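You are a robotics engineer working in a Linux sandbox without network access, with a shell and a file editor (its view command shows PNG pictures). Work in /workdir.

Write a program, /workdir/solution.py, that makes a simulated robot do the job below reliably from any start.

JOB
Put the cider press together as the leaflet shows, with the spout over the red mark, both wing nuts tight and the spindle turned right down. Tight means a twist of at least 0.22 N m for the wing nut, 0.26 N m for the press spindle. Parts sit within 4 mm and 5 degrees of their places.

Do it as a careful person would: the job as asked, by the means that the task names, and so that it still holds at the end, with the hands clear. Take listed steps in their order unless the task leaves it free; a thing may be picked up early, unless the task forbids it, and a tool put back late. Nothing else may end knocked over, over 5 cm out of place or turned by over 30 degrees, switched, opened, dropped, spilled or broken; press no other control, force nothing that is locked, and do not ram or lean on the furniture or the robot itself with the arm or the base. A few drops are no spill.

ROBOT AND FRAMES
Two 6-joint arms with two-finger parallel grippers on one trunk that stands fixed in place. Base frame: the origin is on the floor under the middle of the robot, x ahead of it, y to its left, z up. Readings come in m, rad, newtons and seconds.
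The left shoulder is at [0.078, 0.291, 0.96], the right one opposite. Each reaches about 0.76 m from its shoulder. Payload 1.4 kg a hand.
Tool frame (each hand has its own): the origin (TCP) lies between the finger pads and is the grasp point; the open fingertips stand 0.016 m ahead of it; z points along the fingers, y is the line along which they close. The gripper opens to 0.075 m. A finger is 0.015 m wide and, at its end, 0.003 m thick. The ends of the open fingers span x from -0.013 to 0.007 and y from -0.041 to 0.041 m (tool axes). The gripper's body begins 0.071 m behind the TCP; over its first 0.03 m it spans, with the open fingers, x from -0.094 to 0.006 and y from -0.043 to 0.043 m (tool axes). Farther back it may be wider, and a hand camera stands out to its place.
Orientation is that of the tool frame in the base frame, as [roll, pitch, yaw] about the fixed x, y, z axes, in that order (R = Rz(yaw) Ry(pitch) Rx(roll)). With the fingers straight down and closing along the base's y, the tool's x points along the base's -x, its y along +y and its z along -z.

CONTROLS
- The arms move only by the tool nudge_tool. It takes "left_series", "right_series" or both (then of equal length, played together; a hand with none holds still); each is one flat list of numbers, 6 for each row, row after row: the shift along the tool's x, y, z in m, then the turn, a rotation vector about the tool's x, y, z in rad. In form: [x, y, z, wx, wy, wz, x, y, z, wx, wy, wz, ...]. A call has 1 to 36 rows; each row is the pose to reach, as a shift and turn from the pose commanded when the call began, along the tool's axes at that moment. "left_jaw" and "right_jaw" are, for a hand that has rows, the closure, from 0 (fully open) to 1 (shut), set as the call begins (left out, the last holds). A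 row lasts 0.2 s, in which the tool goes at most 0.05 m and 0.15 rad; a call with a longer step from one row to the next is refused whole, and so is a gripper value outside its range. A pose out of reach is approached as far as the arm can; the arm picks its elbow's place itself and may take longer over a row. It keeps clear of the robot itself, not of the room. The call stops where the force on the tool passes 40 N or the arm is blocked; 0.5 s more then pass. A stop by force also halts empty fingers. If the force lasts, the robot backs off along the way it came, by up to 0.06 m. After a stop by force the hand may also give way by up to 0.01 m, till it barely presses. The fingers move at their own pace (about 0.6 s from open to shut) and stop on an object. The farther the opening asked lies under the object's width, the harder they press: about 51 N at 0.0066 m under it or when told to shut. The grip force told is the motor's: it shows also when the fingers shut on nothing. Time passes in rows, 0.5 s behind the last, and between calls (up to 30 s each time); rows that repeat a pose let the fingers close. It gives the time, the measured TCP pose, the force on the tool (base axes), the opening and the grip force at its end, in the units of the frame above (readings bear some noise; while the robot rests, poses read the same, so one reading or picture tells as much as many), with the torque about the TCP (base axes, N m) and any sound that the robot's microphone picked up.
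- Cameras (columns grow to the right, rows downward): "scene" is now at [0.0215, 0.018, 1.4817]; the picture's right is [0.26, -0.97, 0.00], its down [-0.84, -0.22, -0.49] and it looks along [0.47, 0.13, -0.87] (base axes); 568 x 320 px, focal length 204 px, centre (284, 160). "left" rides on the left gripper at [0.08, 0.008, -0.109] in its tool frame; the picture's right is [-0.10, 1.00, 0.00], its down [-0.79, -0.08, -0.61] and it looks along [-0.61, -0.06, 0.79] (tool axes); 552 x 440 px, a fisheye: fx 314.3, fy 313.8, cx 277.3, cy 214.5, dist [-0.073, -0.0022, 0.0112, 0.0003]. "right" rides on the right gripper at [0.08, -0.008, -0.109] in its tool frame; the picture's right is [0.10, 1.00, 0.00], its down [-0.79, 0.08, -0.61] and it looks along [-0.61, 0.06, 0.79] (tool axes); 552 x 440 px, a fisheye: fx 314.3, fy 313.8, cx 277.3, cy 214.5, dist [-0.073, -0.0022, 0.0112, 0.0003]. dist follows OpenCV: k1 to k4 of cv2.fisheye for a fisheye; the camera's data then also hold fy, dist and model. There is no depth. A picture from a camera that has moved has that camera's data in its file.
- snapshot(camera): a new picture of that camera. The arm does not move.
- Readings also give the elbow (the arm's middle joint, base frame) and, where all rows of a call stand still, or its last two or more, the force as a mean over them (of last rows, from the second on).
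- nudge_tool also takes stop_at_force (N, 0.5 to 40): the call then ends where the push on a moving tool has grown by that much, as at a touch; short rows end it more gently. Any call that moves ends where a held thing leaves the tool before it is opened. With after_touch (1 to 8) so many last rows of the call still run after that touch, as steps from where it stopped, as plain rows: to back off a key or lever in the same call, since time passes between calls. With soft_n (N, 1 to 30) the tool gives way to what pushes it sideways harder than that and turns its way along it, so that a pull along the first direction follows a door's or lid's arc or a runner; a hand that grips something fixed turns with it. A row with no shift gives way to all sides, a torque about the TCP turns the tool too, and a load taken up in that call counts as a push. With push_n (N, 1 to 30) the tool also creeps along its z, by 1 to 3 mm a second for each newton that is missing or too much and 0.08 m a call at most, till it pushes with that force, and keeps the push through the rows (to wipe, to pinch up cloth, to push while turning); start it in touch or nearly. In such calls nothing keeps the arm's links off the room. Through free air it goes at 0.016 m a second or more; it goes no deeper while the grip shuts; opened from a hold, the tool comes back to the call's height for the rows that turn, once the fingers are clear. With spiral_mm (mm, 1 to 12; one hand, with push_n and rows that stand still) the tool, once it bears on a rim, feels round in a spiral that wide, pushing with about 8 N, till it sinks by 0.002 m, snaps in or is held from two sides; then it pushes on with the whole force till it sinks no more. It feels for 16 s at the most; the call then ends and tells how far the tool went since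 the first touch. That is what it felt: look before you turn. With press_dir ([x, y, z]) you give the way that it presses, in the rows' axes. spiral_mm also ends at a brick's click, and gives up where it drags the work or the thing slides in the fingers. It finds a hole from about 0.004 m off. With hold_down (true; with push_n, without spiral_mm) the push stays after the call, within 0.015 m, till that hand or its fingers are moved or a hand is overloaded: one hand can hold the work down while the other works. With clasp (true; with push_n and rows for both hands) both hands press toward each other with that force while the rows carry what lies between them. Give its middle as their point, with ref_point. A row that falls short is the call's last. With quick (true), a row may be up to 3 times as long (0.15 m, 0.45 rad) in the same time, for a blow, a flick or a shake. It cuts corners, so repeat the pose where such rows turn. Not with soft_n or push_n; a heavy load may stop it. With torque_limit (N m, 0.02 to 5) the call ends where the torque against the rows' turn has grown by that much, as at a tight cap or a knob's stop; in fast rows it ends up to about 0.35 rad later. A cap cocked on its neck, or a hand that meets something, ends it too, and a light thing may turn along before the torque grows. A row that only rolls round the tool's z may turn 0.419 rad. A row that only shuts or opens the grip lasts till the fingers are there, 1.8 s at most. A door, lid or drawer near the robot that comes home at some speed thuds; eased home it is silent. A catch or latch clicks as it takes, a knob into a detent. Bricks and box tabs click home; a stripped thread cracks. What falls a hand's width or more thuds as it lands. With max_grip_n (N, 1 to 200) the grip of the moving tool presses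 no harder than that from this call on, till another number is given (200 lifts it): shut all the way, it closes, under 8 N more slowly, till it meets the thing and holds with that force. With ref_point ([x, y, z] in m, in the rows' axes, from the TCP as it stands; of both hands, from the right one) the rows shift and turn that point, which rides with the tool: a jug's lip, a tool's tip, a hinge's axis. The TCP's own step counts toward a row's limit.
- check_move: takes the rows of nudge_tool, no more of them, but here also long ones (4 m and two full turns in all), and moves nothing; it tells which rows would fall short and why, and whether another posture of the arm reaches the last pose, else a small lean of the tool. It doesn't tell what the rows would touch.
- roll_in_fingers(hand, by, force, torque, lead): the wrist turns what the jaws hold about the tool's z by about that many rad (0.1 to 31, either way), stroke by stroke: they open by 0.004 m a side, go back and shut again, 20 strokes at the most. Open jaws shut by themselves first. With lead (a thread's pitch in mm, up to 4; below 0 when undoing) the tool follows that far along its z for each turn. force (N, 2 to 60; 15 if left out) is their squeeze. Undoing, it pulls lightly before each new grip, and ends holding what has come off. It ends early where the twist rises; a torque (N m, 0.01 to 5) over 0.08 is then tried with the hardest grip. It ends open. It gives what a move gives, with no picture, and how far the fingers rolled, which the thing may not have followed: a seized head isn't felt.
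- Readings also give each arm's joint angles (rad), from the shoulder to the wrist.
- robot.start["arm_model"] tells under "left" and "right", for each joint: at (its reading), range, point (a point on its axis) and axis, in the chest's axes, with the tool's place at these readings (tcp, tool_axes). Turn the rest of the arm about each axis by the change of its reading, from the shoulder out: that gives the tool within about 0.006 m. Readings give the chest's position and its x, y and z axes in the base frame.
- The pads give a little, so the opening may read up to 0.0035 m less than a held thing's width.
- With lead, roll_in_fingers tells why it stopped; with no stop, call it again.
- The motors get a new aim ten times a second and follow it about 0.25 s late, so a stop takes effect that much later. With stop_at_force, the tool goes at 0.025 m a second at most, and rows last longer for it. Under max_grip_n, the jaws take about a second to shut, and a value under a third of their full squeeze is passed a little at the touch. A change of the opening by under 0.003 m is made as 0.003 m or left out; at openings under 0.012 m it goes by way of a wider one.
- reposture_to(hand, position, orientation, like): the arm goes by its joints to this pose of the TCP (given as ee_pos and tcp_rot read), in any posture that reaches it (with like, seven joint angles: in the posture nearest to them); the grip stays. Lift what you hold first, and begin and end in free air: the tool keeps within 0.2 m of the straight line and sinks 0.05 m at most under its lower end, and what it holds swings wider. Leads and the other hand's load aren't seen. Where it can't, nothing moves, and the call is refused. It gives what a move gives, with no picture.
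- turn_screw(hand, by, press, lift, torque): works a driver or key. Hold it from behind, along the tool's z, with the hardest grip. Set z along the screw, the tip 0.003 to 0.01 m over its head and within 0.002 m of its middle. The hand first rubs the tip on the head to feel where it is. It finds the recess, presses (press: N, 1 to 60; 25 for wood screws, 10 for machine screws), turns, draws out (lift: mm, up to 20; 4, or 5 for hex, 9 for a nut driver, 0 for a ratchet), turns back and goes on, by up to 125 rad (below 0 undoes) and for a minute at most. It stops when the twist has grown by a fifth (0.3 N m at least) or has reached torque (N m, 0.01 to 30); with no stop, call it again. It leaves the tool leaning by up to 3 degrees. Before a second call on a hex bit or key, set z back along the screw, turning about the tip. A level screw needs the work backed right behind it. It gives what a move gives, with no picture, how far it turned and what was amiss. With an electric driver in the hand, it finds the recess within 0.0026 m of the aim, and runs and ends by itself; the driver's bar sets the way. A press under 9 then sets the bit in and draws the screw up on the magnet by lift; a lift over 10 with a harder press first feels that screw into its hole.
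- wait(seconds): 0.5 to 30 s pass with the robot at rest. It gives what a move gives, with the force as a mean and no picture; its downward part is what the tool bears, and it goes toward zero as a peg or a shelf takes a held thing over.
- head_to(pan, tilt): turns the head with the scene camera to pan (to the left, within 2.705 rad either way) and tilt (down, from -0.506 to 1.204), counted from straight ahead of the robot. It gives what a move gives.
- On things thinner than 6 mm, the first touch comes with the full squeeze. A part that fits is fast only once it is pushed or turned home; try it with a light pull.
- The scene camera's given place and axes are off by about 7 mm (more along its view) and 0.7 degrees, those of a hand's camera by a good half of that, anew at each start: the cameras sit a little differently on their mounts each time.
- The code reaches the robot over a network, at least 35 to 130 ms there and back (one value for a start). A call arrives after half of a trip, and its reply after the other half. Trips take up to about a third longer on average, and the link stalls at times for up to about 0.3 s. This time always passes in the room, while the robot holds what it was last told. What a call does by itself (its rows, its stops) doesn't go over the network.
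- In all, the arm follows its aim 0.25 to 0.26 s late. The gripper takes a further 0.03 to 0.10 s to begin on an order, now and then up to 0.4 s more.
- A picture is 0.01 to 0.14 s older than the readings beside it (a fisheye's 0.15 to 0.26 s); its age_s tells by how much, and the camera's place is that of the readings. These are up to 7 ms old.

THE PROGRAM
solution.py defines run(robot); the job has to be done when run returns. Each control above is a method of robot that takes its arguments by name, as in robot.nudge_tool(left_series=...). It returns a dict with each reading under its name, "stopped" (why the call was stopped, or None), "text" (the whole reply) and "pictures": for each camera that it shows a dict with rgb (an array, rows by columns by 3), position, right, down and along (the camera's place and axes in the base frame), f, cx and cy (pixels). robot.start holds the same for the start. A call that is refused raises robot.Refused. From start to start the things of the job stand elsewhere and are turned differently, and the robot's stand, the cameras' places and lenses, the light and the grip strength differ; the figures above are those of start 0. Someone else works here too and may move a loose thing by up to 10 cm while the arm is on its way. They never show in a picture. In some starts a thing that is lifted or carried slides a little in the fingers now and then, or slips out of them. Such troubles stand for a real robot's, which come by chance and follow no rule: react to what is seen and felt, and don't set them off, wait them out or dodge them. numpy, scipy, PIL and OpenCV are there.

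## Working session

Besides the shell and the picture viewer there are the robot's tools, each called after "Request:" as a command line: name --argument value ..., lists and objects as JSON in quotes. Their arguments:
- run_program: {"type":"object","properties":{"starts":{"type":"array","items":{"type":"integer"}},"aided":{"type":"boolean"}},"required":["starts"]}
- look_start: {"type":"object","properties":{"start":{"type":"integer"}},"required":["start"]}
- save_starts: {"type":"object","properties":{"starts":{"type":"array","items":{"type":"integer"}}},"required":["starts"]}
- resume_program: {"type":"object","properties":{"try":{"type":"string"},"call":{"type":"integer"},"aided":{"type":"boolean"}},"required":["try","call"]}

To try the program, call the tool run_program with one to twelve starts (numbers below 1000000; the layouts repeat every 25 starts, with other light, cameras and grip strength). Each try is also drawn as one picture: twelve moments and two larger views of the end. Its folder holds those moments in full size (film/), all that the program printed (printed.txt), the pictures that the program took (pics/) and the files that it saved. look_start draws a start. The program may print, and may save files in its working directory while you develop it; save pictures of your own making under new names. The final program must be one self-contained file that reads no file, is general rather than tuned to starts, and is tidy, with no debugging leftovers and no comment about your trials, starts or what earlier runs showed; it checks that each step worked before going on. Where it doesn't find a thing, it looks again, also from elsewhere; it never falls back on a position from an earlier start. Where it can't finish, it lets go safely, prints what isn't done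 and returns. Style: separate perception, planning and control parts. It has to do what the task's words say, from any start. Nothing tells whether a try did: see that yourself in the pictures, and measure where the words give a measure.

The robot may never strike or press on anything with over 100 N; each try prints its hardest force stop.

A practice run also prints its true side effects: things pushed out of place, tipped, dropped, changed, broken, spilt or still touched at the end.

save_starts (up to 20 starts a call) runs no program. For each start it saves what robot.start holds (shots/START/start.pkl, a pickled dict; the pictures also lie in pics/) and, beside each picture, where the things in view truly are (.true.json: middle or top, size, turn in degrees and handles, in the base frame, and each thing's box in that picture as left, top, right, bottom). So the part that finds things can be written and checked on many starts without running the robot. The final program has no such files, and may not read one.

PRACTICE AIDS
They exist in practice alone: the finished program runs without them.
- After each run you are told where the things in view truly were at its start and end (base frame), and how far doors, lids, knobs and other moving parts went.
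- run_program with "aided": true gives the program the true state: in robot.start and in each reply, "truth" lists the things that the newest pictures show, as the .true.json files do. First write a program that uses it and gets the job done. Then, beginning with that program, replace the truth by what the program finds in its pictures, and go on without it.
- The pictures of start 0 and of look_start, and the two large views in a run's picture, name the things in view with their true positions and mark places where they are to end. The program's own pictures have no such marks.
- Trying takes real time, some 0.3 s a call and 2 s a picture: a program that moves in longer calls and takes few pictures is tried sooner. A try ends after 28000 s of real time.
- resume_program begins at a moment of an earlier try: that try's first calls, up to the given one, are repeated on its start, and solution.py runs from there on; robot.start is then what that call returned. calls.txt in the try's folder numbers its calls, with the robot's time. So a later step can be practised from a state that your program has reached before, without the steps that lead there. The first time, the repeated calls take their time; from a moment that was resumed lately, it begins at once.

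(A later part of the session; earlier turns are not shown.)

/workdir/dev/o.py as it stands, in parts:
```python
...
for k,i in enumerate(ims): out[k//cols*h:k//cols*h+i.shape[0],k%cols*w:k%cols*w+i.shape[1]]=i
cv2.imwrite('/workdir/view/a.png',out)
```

```bash
cd /workdir && sed -n 262,366p src/20_perception.py; ls runs/037_start232/pics | grep png | tr '\n' ' '; cat dev/lib.py | head -80
```

```text
        self.support = None         # how well the last picture bore the pose out; None if it didn't show the thing
        self.fitted = kind == "frame"   # whether it is part of the press by now
        self.sure, self.misses = False, 0   # whether it has been found from two places, and how often that failed
        self.lies = usual_lies_of(kind)     # the lies in which it is looked for

    @property
    def fallen(self):
        return fallen(self.kind, self.pose)

    @property
    def level_axes(self):
        """The base frame's axes at the middle of the thing, which lies at rest."""
        return pose(p=apply(self.pose, self.shape.middle))


def resting(lateral, yaw, height=0.0001, tilt=0.001):
    """The spread of the pose of a thing that stands on something."""
    return np.array([lateral, lateral, height, tilt, tilt, yaw])


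class World:
    """One Kalman filter over the faults of the arms and of the head camera, and the poses of all things."""

    KINDS = ("frame", "leaflet", "pan", "basket", "beam", "rest", "board", "board", "block", "spindle", "pad",
             "nut", "nut", "platform")
    AGREES = 0.33

    def __init__(self):
        self.arms = {side: Kinematics(side) for side in ("left", "right")}
        self.mounts, self.joints, self.openings = {}, {}, {}
        self.head_fault, self.ground = np.eye(4), np.zeros((0, 2))
        n = len(Kinematics.FAULT_SPREAD)
        self.blocks = {"left": slice(0, n), "right": slice(n, 2 * n), "scene": slice(2 * n, 2 * n + 6)}
        self.bodies = [Body(kind, slice(2 * n + 6 * i, 2 * n + 6 * i + 6)) for i, kind in enumerate(self.KINDS, 1)]
        self.covariance = np.diag(np.r_[Kinematics.FAULT_SPREAD, Kinematics.FAULT_SPREAD, 0.005, 0.005, 0.01,
                                        [0.01] * 3, np.zeros(6 * len(self.bodies))] ** 2)
        self["platform"].pose, self["platform"].sure = np.eye(4), True

    def all(self, kind):
        return [body for body in self.bodies if body.kind == kind]

    def __getitem__(self, kind):
        return self.all(kind)[0]

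    def parts(self):
        return [body for kind in ORDER for body in self.all(kind)]

    def known(self):
        return [body for body in self.bodies if body.pose is not None]

    def tool(self, side):
        return self.arms[side].true_chain(self.joints[side])[-1]

    def load(self, side):
        return next((body for body in self.bodies if body.hand == side), None)

    def table(self):
        """The part of the table that is surely there, as half planes: what lies between the things on it."""
        points = np.vstack([self.ground] + [apply(body.pose, body.shape.bulk)[:, :2] for body in self.known()
                                            if not body.hand and body.kind != "platform"])
        hull = ConvexHull(points)
        self.ground = points[hull.vertices]
        return hull.equations

    def place_of(self, body):
        return self.tool(body.hand) @ body.pose if body.hand else body.pose

    def put(self, body, T, spread=np.zeros(6), base=None):
        """Starts the body's pose anew from this one, which may hang on another body's."""
        body.pose, body.hand = T, None
        self.covariance[body.block] = self.covariance[:, body.block] = 0
        if base:
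            A = adjoint(inv(T) @ base.pose)
            self.covariance[body.block] = A @ self.covariance[base.block]
            self.covariance[:, body.block] = self.covariance[:, base.block] @ A.T
        self.loosen(body, spread)

    def lay(self, body, T, spread, base=None):
        """Puts the body at rest. If it lies tipped, it may also have rolled."""
        self.put(body, T, spread, base)
        self.loosen(body, np.array([0, 0, 0, 0.02, 0, 0.15]) * tipped(T), np.eye(4))

    def loosen(self, body, spread, axes=None):
        """Adds to the spread of the body's pose: in level axes, or in others that are given in the body's own."""
        A = adjoint(inv(body.pose) @ body.level_axes if axes is None else axes)
        self.covariance[body.block, body.block] += A @ np.diag(np.square(spread)) @ A.T

    def take(self, body, side, grasp):
        """The fingers have shut on the body, and so have centred and squared it between them."""
        miss = to_twist(inv(self.tool(side)) @ body.pose @ grasp.pose) * [1, 0, 1, 0, 1, 0]
        self.put(body, from_twist(miss) @ inv(grasp.pose), [0.0003] * 3 + [0.008] * 3)
        body.hand, body.width, body.fitted, body.lies = side, grasp.width, False, lies_of(body.kind)
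        self.slide(body, 0.001, 0.03)

    def slide(self, body, distance, angle):
        """Allows for a held body's sliding along the pads. A thin wall can also cock between them."""
        cocking = angle if body.kind in VESSELS else 0.1 * angle
        pads = inv(body.pose) @ shift(z=0.008)
        self.loosen(body, [distance, 0.1 * distance, distance, cocking, angle, cocking], pads)

    def shake(self, body, lateral, yaw):
        """Allows for a level shift of the body; the parts of the press shift together."""
        slope = np.zeros((len(self.covariance), 6))
        for other in self.known():
            if other is body or (other.fitted and body.fitted):
000_left.png 000_right.png 000_scene.png 003_left.png 006_left.png 007_right.png 009_right.png 012_scene.png 015_right.png 018_right.png 021_right.png 025_left.png 028_left.png 031_left.png 034_left.png 037_left.png 040_left.png 046_left.png 049_left.png 053_left.png 058_left.png 061_left.png 064_left.png 067_left.png 073_left.png 076_left.png 079_left.png 086_left.png 089_left.png 093_left.png 096_left.png 099_left.png 101_left.png 103_left.png 105_left.png 110_left.png 112_left.png 117_left.png 120_left.png 123_left.png 128_left.png 130_left.png 135_left.png 137_left.png 139_left.png 143_left.png 145_left.png 151_left.png 155_right.png 159_right.png 165_right.png 167_right.png 174_right.png 178_left.png 181_left.png 185_left.png 188_left.png 190_left.png 192_left.png 194_left.png 197_left.png 201_left.png 205_left.png 207_left.png 212_left.png 214_left.png 218_left.png 223_left.png 225_left.png 229_left.png 234_left.png 236_left.png 240_left.png 244_left.png 246_left.png 249_left.png 251_left.png 254_left.png 256_left.png 260_left.png 262_left.png 267_left.png 269_left.png 273_left.png 280_left.png 282_left.png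 284_left.png 287_left.png 289_left.png 291_left.png 294_left.png 296_left.png 298_left.png 300_left.png 303_left.png 306_left.png 309_left.png 311_left.png 313_left.png 315_left.png 319_left.png """dev helpers: loads the production sources into this namespace"""
import glob,pickle,json,time,sys,os
for _f in sorted(glob.glob('/workdir/src/[0-9]*.py')): exec(compile(open(_f).read(),_f,'exec'))
exec(open('/workdir/dev/truth.py').read())
np.set_printoptions(precision=3,suppress=True,linewidth=170)
def overlay(pic,items,scale=2,crop=None):
    im=np.clip(255*(pic.rgb[:,:,::-1]/255.)**0.75,0,255).astype(np.uint8)
    im=cv2.resize(im,None,fx=scale,fy=scale,interpolation=cv2.INTER_CUBIC)
    for i,(shape,M) in enumerate(items):
        o=Outline(pic,shape,M,items[:i]+items[i+1:])
        if not len(o): continue
        px,n,off,w=o.match(M,1.5)
        for p,ww in zip((px+0.5)*scale-0.5,w):
            u,v=int(round(p[0])),int(round(p[1]))
            im[max(v-1,0):v+1,max(u-1,0):u+1]=(0,255,0) if ww>0.3 else (255,0,255)
    if crop is not None: im=im[int(crop[1]*scale):int(crop[3]*scale),int(crop[0]*scale):int(crop[2]*scale)]
    return im
def sheet(ims,cols,name='a.png'):
    h=max(i.shape[0] for i in ims); w=max(i.shape[1] for i in ims)
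    out=np.zeros((h*((len(ims)+cols-1)//cols),w*cols,3),np.uint8)
    for k,i in enumerate(ims): out[k//cols*h:k//cols*h+i.shape[0],k%cols*w:k%cols*w+i.shape[1]]=i
    cv2.imwrite('/workdir/view/'+name,out)
def read_tool(d,side): return pose(Rotation.from_euler('xyz',d[side+'_tcp_rot']).as_matrix(),d[side+'_ee_pos'])
def start_data(s): return pickle.load(open(f'/workdir/shots/{s%25}/start.pkl','rb'))
def start_truth(s):
    T={}
    for f in glob.glob(f'/workdir/shots/{s%25}/pics/*.true.json'):
        for t in json.load(open(f))['things']: T[t['name'],tuple(t['centre'])]=t
    return list(T.values())
def layout_world(f):
    W=World()
    for t in pickle.load(open(f,'rb')):
        n,T=true_pose(t); b=[b for b in W.all(n) if b.pose is None][0]; W.put(b,T,resting(0.001,0.01))
    for s,a in W.arms.items():
        T=shift(0.22,0.5*a.sign,1.06)@turn(EZ,0.9*a.sign)@turn(EY,np.pi-0.2); W.arm_moved(s,a.ideal_joints(T)[0],OPEN)
    return W
def load_world(W, d):
    for s, a in W.arms.items(): a.faults = d['faults'][s]
    W.mounts, W.joints, W.openings, W.head_fault, W.covariance = d['mounts'], d['joints'], d['openings'], d['head'], np.pad(d['cov'], (0, len(W.covariance) - len(d['cov'])))
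    for b, v in zip(W.bodies, d['bodies']): vars(b).update(v)
    return W
def state(run,n):
    return load_world(World(),pickle.load(open(f'/workdir/runs/{run}/state/{n:03d}.pkl' if isinstance(n,int) else f'/workdir/runs/{run}/state/{n}.pkl','rb'))[0])
def run_picture(run,n):
    """the picture of the snapshot with my call number n"""
    calls=[int(l.split()[0]) for l in open(f'/workdir/runs/{run}/calls.txt') if 'snapshot' in l]
    f=sorted((f for f in glob.glob(f'/workdir/runs/{run}/pics/*.json') if 'true' not in f),key=lambda f:int(os.path.basename(f).split('_')[0]))[-len(calls):][calls.index(n)]
    d=json.load(open(f)); d['rgb']=cv2.imread(f[:-5]+'.png')[:,:,::-1]
    return Picture(d)
def top_view(W,title='',s=650):
    im=np.full((int(0.85*s),int(1.15*s),3),255,np.uint8)
    def px(X): return np.stack([(0.65-X[...,1])*s,(0.9-X[...,0])*s],-1)
    for b in W.known():
        for p in px(apply(W.place_of(b),b.shape.samples[:,0])): cv2.circle(im,(int(p[0]),int(p[1])),0,(0,0,200) if b.kind=='spindle' else (0,0,0))
    for a in W.arms.values():
        c=px(a.base).astype(int); cv2.circle(im,tuple(c),4,(200,0,0),-1)
        for r in (0.4,0.6): cv2.circle(im,tuple(c),int(r*s),(220,200,200),1)
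    cv2.line(im,(0,int(0.74*s)),(2000,int(0.74*s)),(0,150,0)); cv2.putText(im,title,(5,20),0,0.7,(0,0,255),2)
    return im
def truth_files(): return {int(f.split('start')[1].split('/')[0])%25:f for f in sorted(glob.glob('/workdir/runs/*/truth.pkl'))}
def seen(run,n):
    """world before the picture, camera name, picture, doubted"""
    d,name,dou=pickle.load(open(f'/workdir/runs/{run}/state/{n:03d}.pkl','rb')); W=load_world(World(),d); pic=run_picture(run,n)
    if name!='scene': pic.leave_out(gripper_shape(W.openings[name]),W.mounts[name],0.0015)
    return W,name,pic,[W.bodies[i] for i in dou]
def looks(run): return sorted(int(os.path.basename(f)[:-4]) for f in glob.glob(f'/workdir/runs/{run}/state/[0-9]*.pkl'))
```

```bash
cd /workdir && cat src/40_control.py
```

```text
# ======================================================================== control

class Hand:
    """One arm with its gripper and camera. Poses are true ones, unless they are called readings or aims."""

    def __init__(self, robot, world, side):
        self.robot, self.world, self.side = robot, world, side
        self.arm = world.arms[side]
        self._read(robot.start)
        self.aim = self.reading
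        self.field = Picture(robot.start["pictures"][side])     # later marks what the camera sees past the open fingers
        self.nominal_mount = inv(self.reading) @ self.field.given

    @property
    def tool(self):
        return self.world.tool(self.side)

    @property
    def joints(self):
        return self.world.joints[self.side]

    def _read(self, reply):
        def value(name):
            return np.array(reply[f"{self.side}_{name}"], float)

        self.reply = reply
        self.reading = pose(Rotation.from_euler("xyz", value("tcp_rot")).as_matrix(), value("ee_pos"))
        self.opening = float(value("gripper_width"))
        self.world.arm_moved(self.side, self.arm.ideal_joints(self.reading)[0], self.opening)

    def readings_for(self, T):
        q, margin = self.arm.joints(T)
        if np.min(margin) < 0:
            raise Trouble(f"a pose is out of the {self.side} arm's reach")
        return self.arm.chain(q)[-1]

    def send(self, aims, opening=None, **options):
        """Runs through the aims, one a row. Returns why the robot stopped, or None."""
        if opening is not None:
            options[f"{self.side}_jaw"] = float(np.clip(1 - opening / OPEN, 0, 1))
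        for first in range(0, len(aims), 36):
            part = np.asarray(aims[first:first + 36])
            options[f"{self.side}_series"] = to_twist(inv(self.aim) @ part).ravel().tolist()
            try:
                self._read(self.robot.nudge_tool(**options))
            except self.robot.Refused as refusal:
                raise Trouble(f"a move was refused: {refusal}") from None
            distance, angle = gap(part[-1], self.reading)
            astray = distance > 0.025 or angle > 0.3
            self.aim = self.reading if self.reply["stopped"] or astray else part[-1]
            load = self.world.load(self.side)
            if load and ("left the tool" in (self.reply["stopped"] or "") or self.opening < load.width - 0.008):
                self.world.put(load, self.world.place_of(load))
                raise Trouble(f"the {load.kind} slipped out of the fingers", load)
            if self.reply["stopped"] or astray:
                return self.reply["stopped"] or "the arm fell short"
        return None

    def paced(self, aims, speed, rests=1):
        """Picks rows from closely spaced aims: at most that many m a row, with a gentle start and end."""
        aims = np.concatenate([self.aim[None], aims])
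        distance, angle = gap(aims[:-1], aims[1:])
        progress = np.r_[0, np.cumsum(np.maximum(distance / speed, angle / min(4 * speed, 0.12)))]
        count = int(np.ceil(progress[-1])) + (progress[-1] > 0.4) or 1
        steps = np.minimum(np.minimum(np.arange(count), np.arange(count)[::-1]) + 1, 2)
        rows = []
        for at in np.cumsum(steps) / steps.sum() * progress[-1]:
            i = min(np.searchsorted(progress, at, "right"), len(aims) - 1)
            share = (at - progress[i - 1]) / (progress[i] - progress[i - 1] + 1e-12)
            rows.append(between(aims[i - 1], aims[i], min(1, share)))
        return rows + [aims[-1]] * rests

    def travel(self, path, speed=0.04, opening=None):
        """Goes through closely spaced joint angles in free air. If it meets something, it goes some way back."""
        aims = self.arm.chain(path)[-1]
        stopped = self.send(self.paced(aims, speed), opening)
        if stopped:
            reached = (np.abs(path - self.joints) @ self.arm.LEVERS).argmin()
            self.send(self.paced(aims[reached::-1][:40], 0.01))
            raise Trouble(f"the {self.side} arm was stopped on its way: {stopped}")
        self.trim()

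    def trim(self):
        """In free air, what the reading is off the aim is partly sag or drift; this takes it into account."""
        self.aim = between(self.aim, self.reading, 0.6)

    def follow(self, poses, speed, **options):
        """Goes through closely spaced poses. Returns why the robot stopped, or None."""
        return self.send(self.paced(self.readings_for(poses), speed), **options)

    def slide(self, T, speed=0.01, **options):
        """Goes straight to a pose. Returns why the robot stopped, or None."""
        aims = between(self.aim, self.readings_for(T), np.linspace(0, 1, 11)[1:])
        return self.send(self.paced(aims, speed), **options)

    def glide(self, T, speed=0.015, tolerance=np.inf, about=(0, 0, 0)):
        """Goes straight to a pose through free air, and corrects until a point of the tool is near enough."""
        for _ in range(3):
            stopped = self.slide(T, speed)
            miss = norm(apply(self.tool, about) - apply(T, about))
            if stopped or min(miss, gap(self.tool, T)[0]) > tolerance + 0.005:
                raise Trouble(f"the {self.side} hand met something")
            self.trim()
            if miss < tolerance:
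                break

    def grip(self, opening):
        self.send([self.aim], opening)

    def ease_shut(self):
        """Closes slowly before it squeezes, so that a thing which lies askew isn't flung round."""
        for force in (5, 200):
            self.send([self.aim], 0, max_grip_n=force)

    def relax(self):
        """Stops pressing on what the held thing touches, so that the hand doesn't jump when it opens."""
        self.send([self.reading] * 2)

    def back_off(self, way):
        """Goes by that shift, or by as much of it as is within reach."""
        for share in (1, 0.6, 0.3):
            T = pose(p=share * way) @ self.tool
            if self.arm.joints(T)[1] > 0.01:
                self.slide(T, 0.012)
                return self.trim()

    def look(self):
        picture = Picture(self.robot.snapshot(camera=self.side)["pictures"][self.side])
        self.reading = picture.given @ inv(self.nominal_mount)
        self.world.arm_moved(self.side, self.arm.ideal_joints(self.reading)[0], self.opening)
        return picture

    def learn_mount(self, pictures):
        mount = self.world.mounts[self.side] = find_mount(self.side, self.nominal_mount, [self.field] + pictures)
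        self.field.leave_out(gripper_shape(OPEN), mount, 0.0015)
        self.field.usable = cv2.erode(self.field.usable.astype(np.uint8), np.ones((35, 35))) > 0
```

```bash
cd /workdir && cat > dev/raw.py <<'E'
import sys,cv2,numpy as np,glob
# usage: raw.py SCALE COLS run n1 n2 ... (pic numbers)
sc,cols,run=float(sys.argv[1]),int(sys.argv[2]),sys.argv[3]
ims=[]
for a in sys.argv[4:]:
    n,_,c=a.partition('@')
    f=glob.glob(f'/workdir/runs/{run}/pics/{int(n):03d}_*.png')[0]
    im=cv2.imread(f); im=np.clip(255*(im/255.)**0.8,0,255).astype(np.uint8)
    if c: x0,y0,x1,y1=map(int,c.split(',')); im=im[y0:y1,x0:x1]
    im=cv2.resize(im,None,fx=sc,fy=sc,interpolation=cv2.INTER_CUBIC if sc>1 else cv2.INTER_AREA); cv2.putText(im,n,(5,20),0,0.7,(0,0,255),2); ims.append(im)
h=max(i.shape[0] for i in ims); w=max(i.shape[1] for i in ims)
out=np.zeros((h*((len(ims)+cols-1)//cols),w*cols,3),np.uint8)
for k,i in enumerate(ims): out[k//cols*h:k//cols*h+i.shape[0],k%cols*w:k%cols*w+i.shape[1]]=i
cv2.imwrite('/workdir/view/a.png',out)
E
python dev/raw.py 0.7 4 037_start232 262 267 269 273 280 282 284 287 289 291 294 296
```

```text
(no output)
```

View /workdir/view/a.png

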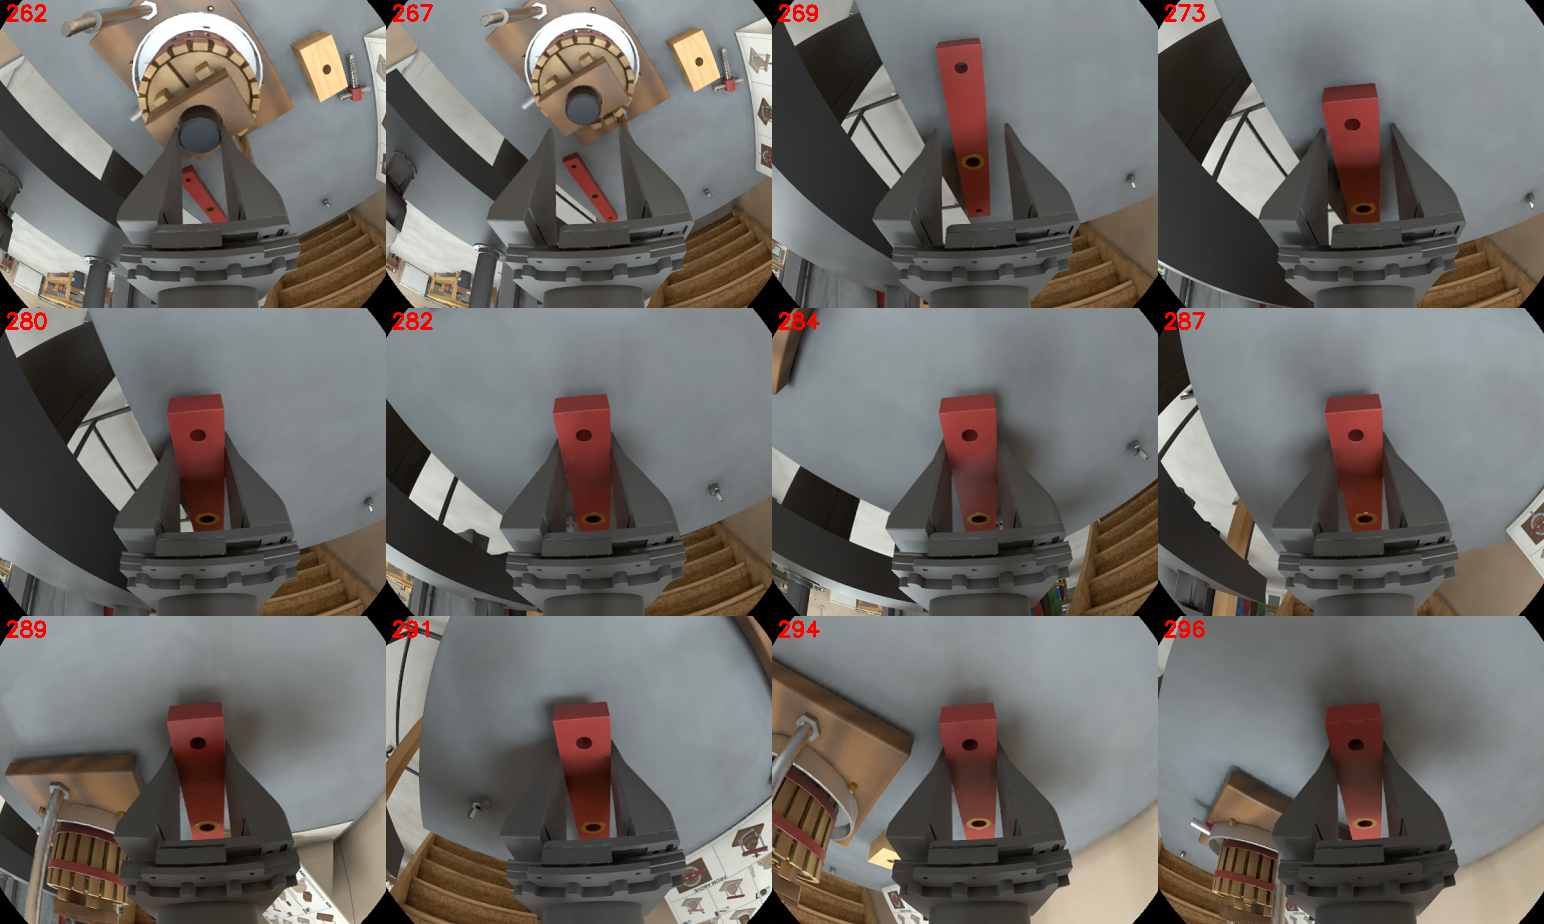

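```bash
cd /workdir && cat runs/037_start230/printed.txt | head -30; tail -70 runs/037_start230/calls.txt | awk '{printf "%s %s %s | ", $1,$2,substr($4,1,4)}'; echo; ls runs/037_start230/pics | grep png | tail -24 | tr '\n' ' '
```

```text
Trying again: the nut isn't where it should be.
Trying again: the nut isn't where it should be.
Trying again: the nut isn't where it should be.
Trying again: the nut isn't where it should be.
Trying again: no place to put the nut down.
Trying again: no place to put the nut down.
Trying again: no place to put the nut down.
Trying again: no place to put the nut down.
Trying again: no place to put the nut down.
Trying again: no place to put the nut down.
Trying again: no place to put the nut down.
Trying again: no place to put the nut down.
Trying again: no place to put the nut down.
Trying again: no place to put the nut down.
Trying again: no place to put the nut down.
Giving up: the nut didn't get into its place. Not done: nut, spindle.
While withdrawing: no place to put the nut down.
474 867.4 snap | 475 870.3 nudg | 476 870.4 snap | 477 872.5 nudg | 478 873.5 nudg | 479 874.4 nudg | 480 874.5 snap | 481 876.1 nudg | 482 876.1 snap | 483 877.5 nudg | 484 878.4 nudg | 485 879.4 nudg | 486 879.4 snap | 487 881.2 nudg | 488 881.2 snap | 489 884.8 nudg | 490 884.8 snap | 491 886.3 nudg | 492 886.4 snap | 493 888.0 nudg | 494 888.0 snap | 495 889.3 nudg | 496 891.1 nudg | 497 896.8 nudg | 498 896.9 snap | 499 905.1 nudg | 500 905.2 snap | 501 910.0 nudg | 502 910.0 snap | 503 917.7 nudg | 504 917.7 snap | 505 923.0 nudg | 506 923.0 snap | 507 929.5 nudg | 508 934.1 nudg | 509 934.1 snap | 510 942.6 nudg | 511 942.6 snap | 512 948.8 nudg | 513 948.8 snap | 514 955.3 nudg | 515 955.3 snap | 516 963.0 nudg | 517 963.0 snap | 518 971.6 nudg |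 519 975.4 nudg | 520 975.5 snap | 521 987.2 nudg | 522 987.2 snap | 523 995.0 nudg | 524 995.1 snap | 525 996.9 nudg | 526 998.4 nudg | 527 999.4 nudg | 528 1000.4 nudg | 529 1000.4 snap | 530 1002.0 nudg | 531 1002.9 nudg | 532 1003.9 nudg | 533 1005.9 nudg | 534 1007.1 nudg | 535 1008.9 nudg | 536 1008.9 snap | 537 1013.1 nudg | 538 1013.1 snap | 539 1015.3 nudg | 540 1016.3 nudg | 541 1017.2 nudg | 542 1017.3 snap | 543 1043.1 nudg | 
528_left.png 530_left.png 534_left.png 536_left.png 538_left.png 540_left.png 542_left.png 546_left.png 549_left.png 551_left.png 553_left.png 555_left.png 558_left.png 560_left.png 562_left.png 565_left.png 567_left.png 570_right.png 572_right.png 574_right.png 579_right.png 587_right.png 589_right.png 593_right.png 
```

```bash
cd /workdir && ls runs/037_start230/pics | grep png | tail -44 | head -20 | tr '\n' ' '; python dev/raw.py 0.56 5 037_start230 $(ls runs/037_start230/pics | grep png | tail -30 | cut -c1-3)
```

```text
419_right.png 427_right.png 435_right.png 444_right.png 454_right.png 461_right.png 471_right.png 480_right.png 488_right.png 497_left.png 500_left.png 505_left.png 508_left.png 512_left.png 514_left.png 516_left.png 518_left.png 520_left.png 522_left.png 524_left.png 
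```

View /workdir/view/a.png

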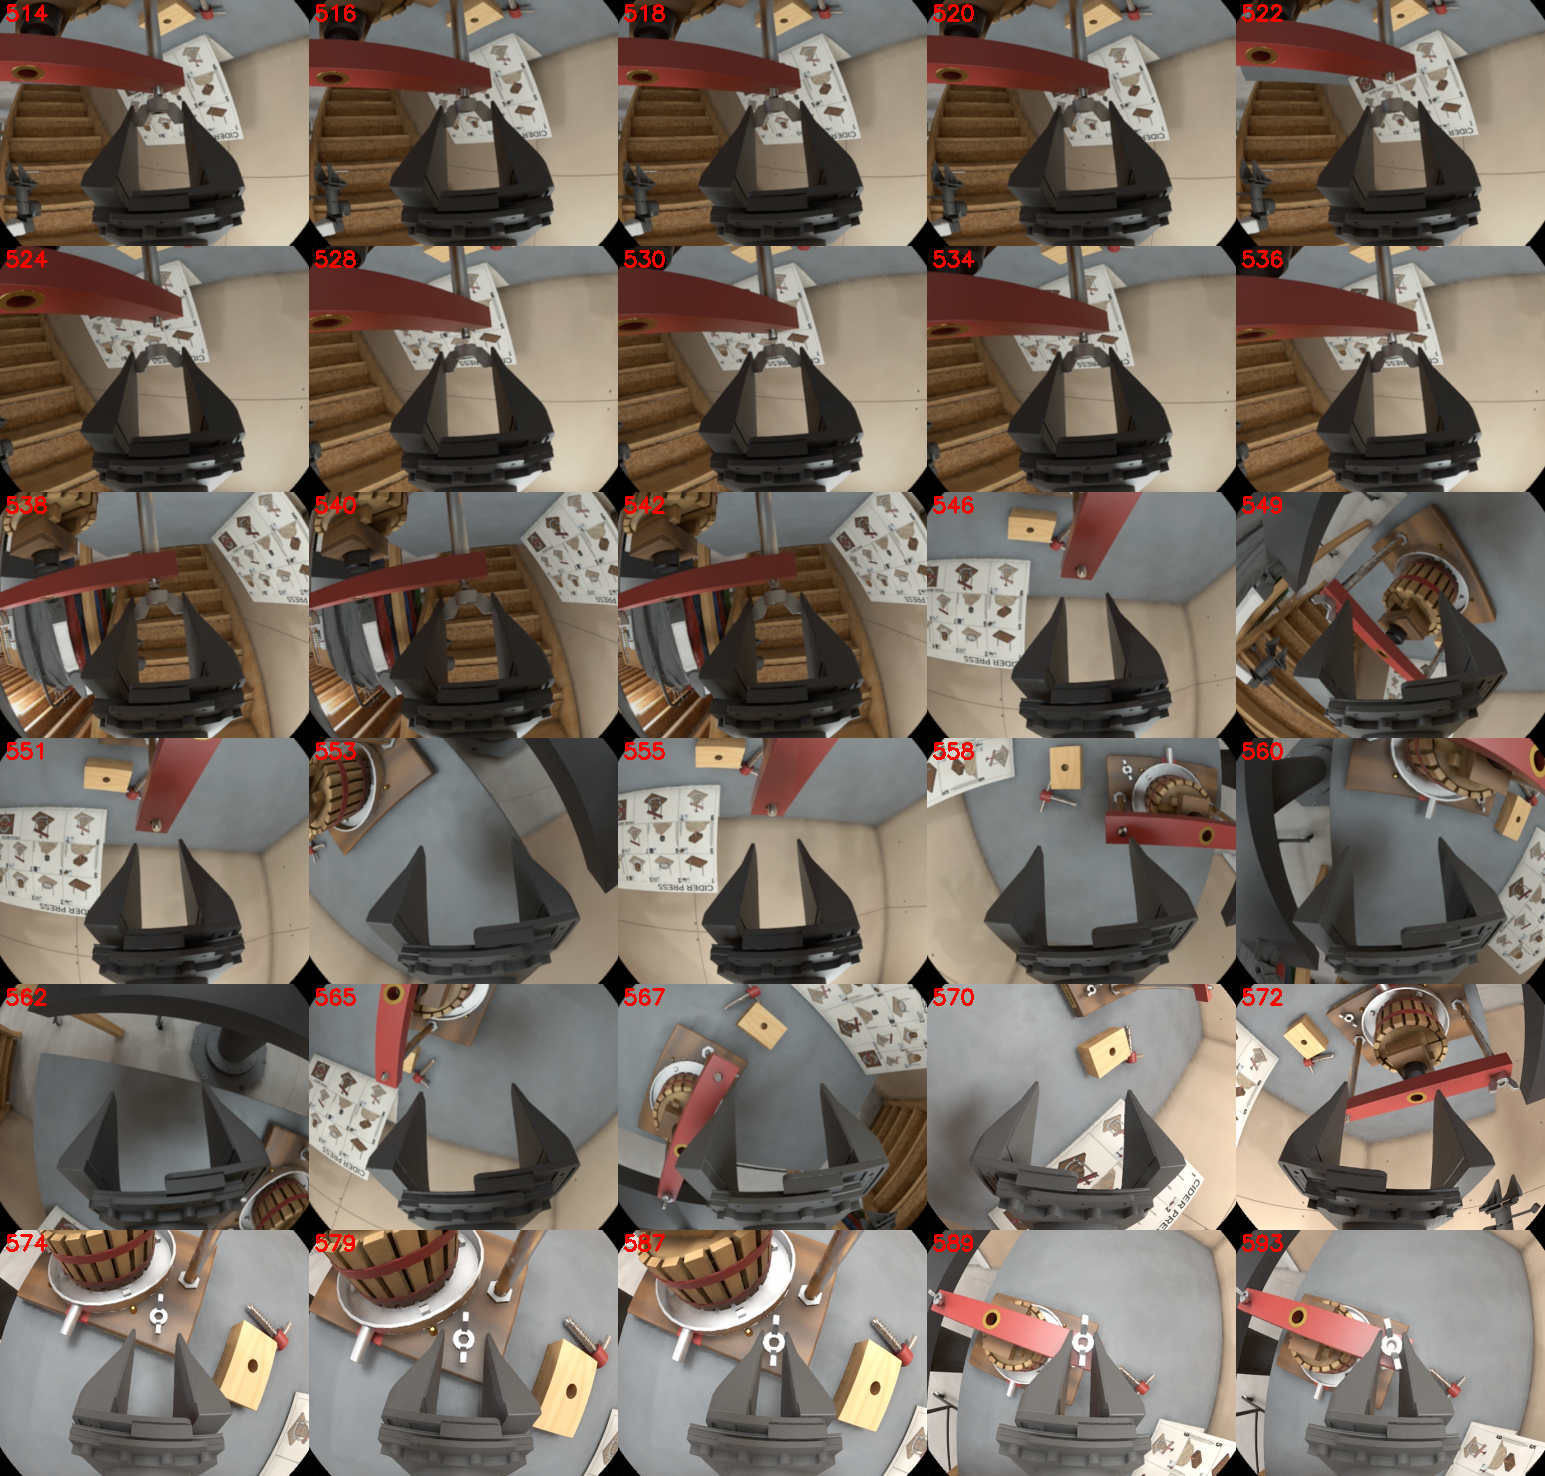

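```bash
cd /workdir && sed -n 1,330p src/30_planning.py
```

```text
# ======================================================================== planning

Grasp = namedtuple("Grasp", "pose width opening cost")      # the pose is the tool's, in the part's axes
Move = namedtuple("Move", "side grasp goal final")
Haul = namedtuple("Haul", "side grasp way")                 # the way is a series of motions from where the part lies
HOVER = 0.015                                               # how far above its way in a carried part arrives
LIFT = 0.03                                                 # how far a part is raised before it is carried
HOP = 0.048                                                 # how far a hauled part is raised to pass over others
GOOD = 3.0                                                  # a move that costs less is taken at once
STEP = 10 * DEG                                             # strokes are planned in such steps
LEANS = np.r_[-65:-10:5, -10:10:2.5, 10:36:5] * DEG          # how the hand may lean at a screw
CLEAR = 0.02                                                # how far the fingers rise to get clear of a screw
BACK = 0.04                                                 # how far the hand comes and goes along its fingers
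CREEP = 2.2 * DEG                                           # the block is laid so far clockwise, as it creeps back
HIGH = 1.06                                                 # at this height the hand is above everything
VERGE = 0.06                                                # parts are best laid this far from the table's edge
YARD = (0.24, -0.3), (0.6, 0.5)                             # the corners of the area in which parts are laid aside
WALL = 0.675                                                # the room is known to be free up to this y


def select(grasps, index):
    return Grasp(*(np.asarray(field)[index] for field in grasps))


def hand_room(shape, tools, opening):
    """How far the hand is from a shape, for tool poses in the shape's axes."""
    centres = apply(tools, HAND_BALLS[:, :3] + np.multiply.outer(np.multiply.outer(opening, HAND_BALLS[:, 4]), EY))
    return (shape.distance(centres.reshape(-1, 3)).reshape(centres.shape[:-1]) - HAND_BALLS[:, 3]).min(-1)


def shuts_freely(shape, grasps):
    """Whether the pads' long edges, with some play, stay clear of the shape's wider parts."""
    edge = np.linspace(PAD_CORNERS[:2], PAD_CORNERS[1:3], 8).reshape(-1, 3) - 0.0035 * EX
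    points = apply(grasps.pose @ shift(y=np.outer((-1, 1), grasps.width / 2 + 0.002)), edge)
    return (shape.distance(points.reshape(-1, 3)) > 0).reshape(points.shape[:-1]).all((0, 2))


@functools.cache
def pinches_of(kind):
    """One grasp for each pinch and each way round of the fingers, with the TCP at the pinch."""
    found = []
    for (point, axis, width, cost), sign in itertools.product(PINCHES[kind], (1, -1)):
        y, z = sign * axis, EX if abs(axis[2]) > 0.5 else EZ
        found.append((pose(np.stack([np.cross(y, z), y, z], 1), point), width, width, cost))
    return Grasp(*map(np.array, zip(*found)))


def varied(pinches, swing, depth, gape, tilt=0.0, twist=0.0):
    """Grasps that come from that side, end that far behind the pinch, open that much wider, and are that much askew."""
    skew = np.hypot(tilt, twist)
    tools = pinches.pose @ turn(EY, swing) @ turn(EX, tilt) @ turn(EZ, twist) @ shift(0.0005, 0, -depth)
    return Grasp(tools, pinches.width, np.minimum(pinches.width + gape + 0.03 * skew, OPEN),
                 pinches.cost + 50 * depth + 40 * (0.016 - gape) + 2 * skew)


@functools.cache
def grasps_of(kind, below=LOOSE):
    """The grasps at a kind's better pinches, from every side. For fitting it, the camera has to look down on it."""
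    pinches, shape = pinches_of(kind), SHAPES[kind]
    index, swing, depth = map(np.array, zip(*itertools.product(
        np.flatnonzero(pinches.cost < below), np.arange(48) * np.pi / 24, (0.012, 0.0095, 0.007, 0.003))))
    grasps = varied(select(pinches, index), swing, depth, 0.016)
    for back, gape, room in ((0, 0.002, -0.0005), (0, 0.016, 0.0015), (0.01, 0.016, 0.0015), (0.02, 0.016, 0.0015)):
        grasps = select(grasps, hand_room(shape, grasps.pose @ shift(z=-back), grasps.width + gape) > room)
    return select(grasps, (apply(grasps.pose, [EYE])[:, 0, 2] > 2 * shape.middle[2] + 0.018) | (below > LOOSE))


def fingertips(lean, low, bearing):
    """The tool leaning about y, with the pads' lowest corner at that height and the part that bears on the z axis."""
    T = turn(EY, np.pi + lean)
    rim = apply(T, np.linspace(PAD_CORNERS[:-1], PAD_CORNERS[1:], 60).reshape(-1, 3))
    chord = rim[rim[:, 2] < rim[:, 2].min() + bearing, 0]
    return shift(-(chord.min() + chord.max()) / 2, 0, low - rim[:, 2].min()) @ T


@functools.cache
def twists_of(kind):
    """All grasps by which a screw can be turned."""
    return Grasp(*map(np.array, zip(*[
        (turn(EZ, yaw + flip) @ fingertips(lean, low, bearing), width, width + 0.016,
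         abs(wrap(yaw, np.pi / 2)) - 20 * width)
        for yaw, low, bearing, width in THREADS[kind].twists for flip in (0, np.pi) for lean in LEANS])))


def plumb(T):
    return upright(*T[:3, 3], yaw_of(T))


def level_move(A, B):
    """The level shift and the turn about the vertical that lead from one pose toward another."""
    return upright(*B[:2, 3], A[2, 3], yaw_of(B)) @ inv(plumb(A))


def screwed(kind, angle):
    """The motion of a screw that is turned clockwise by that angle, in its own axes."""
    return shift(z=-THREADS[kind].pitch * np.asarray(angle) / (2 * np.pi)) @ turn(EZ, -angle)


def seats(world, body, creep=CREEP):
    """The poses that a part may have in the press, and from how far above them its way is narrow."""
    frame = world["frame"].pose

    def on(base, height, count):
        return upright(*base[:2, 3], TABLE + height, yaw_of(frame) + np.arange(count) * 2 * np.pi / count)

    twins = [other.pose for other in world.all(body.kind) if other.fitted and other is not body]
    floor = BASE_TOP + PAN_FLOOR
    if body.kind == "pan":
        return on(frame, BASE_TOP, 1), 0.008
    if body.kind == "basket":
        return on(frame, floor, 20), 0.008
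    if body.kind == "board":
        poses = on((frame + world["basket"].pose) / 2, floor + PULP, 2) @ shift(y=0.0004)
        return (poses[gap(poses, twins[0])[1] > np.pi / 2] if twins else poses), BASKET_TOP - PULP
    if body.kind == "block":
        return on(frame, floor + PULP + BOARD_TOP, 2) @ turn(EZ, -creep), 0.0
    if body.kind == "pad":
        return on((frame + world["block"].pose) / 2, floor + PULP + BOARD_TOP + RECESS, 24), BLOCK_TOP - RECESS
    if body.kind == "beam":
        return on(frame, SHOULDER, 2), ROD_TOP - SHOULDER
    if body.kind == "spindle":
        return on(world["beam"].pose, SHOULDER + BEAM_TOP - 0.004, 24), 0.004
    rods = [frame @ shift(x) for x in (-ROD_X, ROD_X)]
    return np.vstack([on(rod, ROD_TOP - 0.001, 24) for rod in rods
                      if all(norm((rod - twin)[:2, 3]) > 0.05 for twin in twins)]), 0.001


def nearest_seat(world, body, creep=0.0):
    """The seat that the body is nearest to; one that may have any yaw has the body's."""
    poses = seats(world, body, creep)[0]
    distance, angle = gap(poses, body.pose)
    seat = poses[(distance + 0.01 * angle).argmin()]
    return upright(*seat[:3, 3], yaw_of(body.pose)) if len(poses) > 2 else seat


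def held_as(body, grasp, count=1):
    """The grasp as the body now sits in the hand, as a list."""
    return Grasp(*(np.array([field] * count) for field in grasp._replace(pose=inv(body.pose))))


class Planner:
    """Finds grasps, resting places and free ways, from what the world model holds."""

    def __init__(self, world):
        self.world = world
        self.rng = np.random.default_rng(0)
        self.shunned = []       # tool poses at which a step went wrong

    @contextlib.contextmanager
    def at_turn_of(self, body):
        """Makes the world look as it will when all the parts before this one are in the press."""
        parts = self.world.parts()
        earlier = {other: other.pose for other in parts[:parts.index(body)] if not other.fitted}
        try:
            for other in earlier:
                other.pose, other.fitted = seats(self.world, other)[0][0], True
            yield
        finally:
            for other, T in earlier.items():
                other.pose, other.fitted = T, False

    # ---- room

    def room(self, X, without=(), side=None, sight=0.08, floor=TABLE):
        """How far each point is from the table, the things, the robot and the other arm; exact up to sight."""
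        flat = X.reshape(-1, 3)
        unseen = max([2 * body.shape.middle[2] for body in self.world.bodies if body.pose is None], default=0)
        least = np.minimum(flat[:, 2] - floor - unseen, WALL - flat[:, 1])
        sight = np.broadcast_to(sight, X.shape[:-1]).ravel()
        for body in self.world.known():
            if body not in without:
                T = self.world.place_of(body)
                near = norm(flat - apply(T, body.shape.middle)) < body.shape.radius + sight
                if near.any():
                    least[near] = np.minimum(least[near], body.shape.distance(apply(inv(T), flat[near])))
        for other in set(self.world.arms) - {side} if side else ():
            centres, sizes, _ = self.world.arms[other].balls(self.world.joints[other], OPEN)
            for centre, size in zip(centres[sizes > 0.025], sizes[sizes > 0.025]):
                least = np.minimum(least, norm(flat - centre) - size - 0.07)
        return least.reshape(X.shape[:-1])

    def clearance(self, side, q, opening, load=None):
        """How much room the arm has at these joint angles, with the body that it may hold."""
        centres, radii, tool = self.world.arms[side].balls(q, opening)
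        radii = radii + 0.03 * norm(centres - tool[..., None, :3, 3])
        least = (self.room(centres, [load], side, radii + 0.02) - radii).min(-1)
        if load:
            least = np.minimum(least, self.room(apply(tool @ load.pose, load.shape.bulk), [load], side, 0.02).min(-1))
        return least

    def hemmed(self, side, opening):
        """Whether the fingers would meet something if they went to that opening where they are."""
        openings = np.linspace(self.world.openings[side], opening, 8)
        room = self.clearance(side, np.tile(self.world.joints[side], (len(openings), 1)), openings)
        return room.min() < min(room[0] - 0.0005, 0.001)

    def way_out(self, side):
        """The shift by which the hand leaves a thing: back along the fingers, or straight up if that is freer."""
        tool = self.world.tool(side)
        ways = np.array([-BACK * tool[:3, 2], LIFT * EZ])
        ease = self.judge(side, pose(p=ways[:, None] * [[0.5], [1]]) @ tool, self.world.openings[side], [])[0]
        return ways[np.minimum(ease + [0.3, 0], 1).argmax()]

    def body_room(self, body, poses):
        """How far the body would be from the other things at each of the poses."""
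        points = apply(poses, body.shape.bulk)
        points[..., 2] = np.maximum(points[..., 2], TABLE + 0.012)
        return self.room(points, [body], sight=0.04, floor=0.0).min(-1)

    def judge(self, side, stations, opening, without):
        """For each series of tool poses: how many times the room that it needs the arm has, and what they cost."""
        opening, half = np.broadcast_to(opening, len(stations)), len(stations) // 2
        if stations.size > 80000:
            return np.hstack([self.judge(side, stations[part], opening[part], without) for part in np.s_[:half, half:]])
        arm, (ease, cost) = self.world.arms[side], np.full((2, len(stations)), [[-np.inf], [np.inf]])
        left = np.flatnonzero(stations[:, 0, 2, 2] < 0.1)
        for count in (1, None):
            left = left[arm.ideal_joints(stations[left, :count])[1].min(1) > -0.04] if len(left) else left
        if len(left):
            q, margin = arm.joints(stations[left], 1)
            reached = margin.min(1) > 0.01
            left, q, margin = left[reached], q[reached], margin.min(1)[reached]
        if len(left):
            centres, radii, tools = arm.balls(q, opening[left, None])
            needed = 0.0007 + 0.05 * np.maximum(norm(centres - tools[..., None, :3, 3]) - 0.02, 0)
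            free = ((self.room(centres, without, None, radii + 0.03) - radii) / needed).min((1, 2))
            sight_line = np.multiply.outer((0.2, 0.35, 0.5, 0.65), self.world.mounts[side][:3, 3])
            blind = self.room(apply(tools, sight_line), without, None, 0.01).min((1, 2)) < 0.006
            ease[left] = np.minimum(free, margin / 0.06)
            lean = np.pi - tilt_of(tools[:, 0])
            cost[left] = 1 / np.clip(free, 0.1, 5) + 0.03 / margin + 0.4 * lean ** 2 + 3 * blind
            for T in self.shunned:
                distance, angle = gap(tools[:, 0], T)
                cost[left] += (distance < 0.07) & (angle < 0.4)
        return ease, cost

    def rate(self, side, stations, opening, without, least_ease=1.0):
        """The cost of each series of tool poses; infinite where one is out of reach or touches something."""
        ease, cost = self.judge(side, stations, opening, without)
        return np.where(ease > least_ease, cost, np.inf)

    # ---- views

    def sight(self, field, cameras, X, hidden=False):
        """How well a hand's camera, with that field of view, sees each point from each of the poses."""
        local = apply(inv(cameras), X)
        steep = np.maximum(cameras[:, 2, 3:] - X[:, 2], 0) / norm(local)
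        quality = field.shows(field.project(local)) * np.minimum(0.33 / norm(local), 1) ** 2 * steep
        for row, camera in zip(quality, cameras) if hidden else ():
            for body in self.world.known():
                if body.sure:
                    back, open_to_view = inv(self.world.place_of(body)), np.flatnonzero(row)
                    row[open_to_view] *= ~body.shape.hides(apply(back, camera[:3, 3]), apply(back, X[open_to_view]))
        return quality

    def viewpoint(self, side, field, X, weights, taken, lowest):
        """The worth, side and tool pose of the best view of the points, away from the camera places taken."""
        arm = self.world.arms[side]
        q = self.rng.uniform([-1.1, -0.6, 0.5, -0.8, 0.9, -1.9], [1.0, 1.1, 2.5, 1.4, 2.2, 1.9], (4000, 6))
        tools = arm.true_chain(q)[-1]
        cameras = tools @ self.world.mounts[side]
        good = (tools[:, 2, 3] > lowest) & (tools[:, 2, 3] < 1.12) & (cameras[:, 2, 2] < -0.3) & (tools[:, 0, 3] > 0.2)
        for place in taken:
            good &= norm(cameras[:, :3, 3] - place) > 0.1
        good = np.flatnonzero(good)
        good = good[self.clearance(side, q[good], OPEN) > 0.018]
        good = good[np.argsort(-self.sight(field, cameras[good], X) @ weights)[:25]]
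        worth = self.sight(field, cameras[good], X, hidden=True) @ weights
        return (worth.max(), side, tools[good[worth.argmax()]]) if len(good) else (-1, side, None)

    # ---- grasps and moves

    def rate_grasps(self, side, body, grasps, poses, rise=LIFT, least_ease=1.0):
        """For each pose of the body and each grasp, the cost of taking it up there or of setting it down."""
        tools = (poses[:, None] @ grasps.pose).reshape(-1, 4, 4)
        stations = np.stack([tools, shift(z=rise) @ tools, tools @ shift(z=-BACK / 2), tools @ shift(z=-BACK)], 1)
        cost = self.rate(side, stations, np.tile(grasps.opening, len(poses)), [body], least_ease)
        return cost.reshape(len(poses), len(grasps.pose))

    def shortlist(self, grasps, cost, count):
        """Good grasps, spread over all that work, and their costs."""
        order = np.argsort(cost + self.rng.uniform(0, 0.7, len(cost)))[:count]
        order = order[np.isfinite(cost[order])]
        return select(grasps, order), cost[order]

    def best_move(self, body, picks, poses, rise):
        """The cheapest way to bring the body to each of the poses: its cost, and the move."""
        costs, moves = np.full(len(poses), np.inf), [None] * len(poses)
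        for side, (grasps, cost) in picks.items():
            total = cost + self.rate_grasps(side, body, grasps, poses, rise)
            for i in np.flatnonzero(total.min(1, initial=np.inf) < costs):
                costs[i], moves[i] = total[i].min(), Move(side, select(grasps, total[i].argmin()), poses[i], False)
        return costs, moves

    def inset(self, body, poses):
        """How far the body would lie within that part of the table which is surely there."""
        points = apply(poses, body.shape.bulk)[..., :2]
        return -np.max([(points @ edge[:2]).max(-1) + edge[2] for edge in self.world.table()], 0)

    def free_spots(self, body, count, area=YARD, lies=None):
        """Poses in which the body would lie clear of everything; first those far from things and from the verge."""
        if lies is None:
            lies = (lies_of if fallen(body.kind, self.world.place_of(body)) else usual_lies_of)(body.kind)
        lies = np.vstack([lies, lies[tipped(lies) & (body.kind != "board")] @ turn(EZ, np.pi)])
        x, y, yaw = self.rng.uniform([*area[0], -np.pi], [*area[1], np.pi], (3000, 3)).T
        poses = upright(x, y, TABLE, yaw) @ self.rng.choice(lies, len(x))
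        poses = poses[self.inset(body, poses) > 0]
        free = np.minimum(self.body_room(body, poses), 0.04)
        merit = free + 0.4 * np.minimum(self.inset(body, poses), VERGE) - self.rng.uniform(0, 0.015, len(free))
        order = np.argsort(-merit)
        return poses[order[free[order] > 0.012][:count]]

    def higher_lies(self, body, count):
        """Free poses in which a fallen body is more nearly upright, to fall the rest of the way; the best first."""
        angles = RIGHTS_ITSELF[body.kind] * np.array([0, 0.55, 0.8, 1, np.inf])
        lies = np.vstack([lies_of(body.kind, angle)[1:] for angle in angles])
        spots = self.free_spots(body, count, YARD, lies[tilt_of(lies) < tilt_of(body.pose) - 0.6])
        drops = self.rng.choice([0, 0.012], len(spots))
        return (shift(z=drops) @ spots)[np.argsort(tilt_of(spots) + 40 * drops)]

    def prospects(self, body, spots):
        """For each spot, the cost of taking the body on from there; if nothing will do, the handier spots cost less."""
        with self.at_turn_of(body):
            grasps, (goals, entry) = grasps_of(body.kind), seats(self.world, body)
            if body.fallen:
                grasps, goals = grasps_of(body.kind, WEAK), np.vstack([goals, self.higher_lies(body, 30)])
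                grasps = select(grasps, hand_room(TABLE_TOP, body.pose @ grasps.pose, grasps.opening) > 0)
            few = select(grasps, self.rng.permutation(len(grasps.cost))[:12000 // len(goals)])
```

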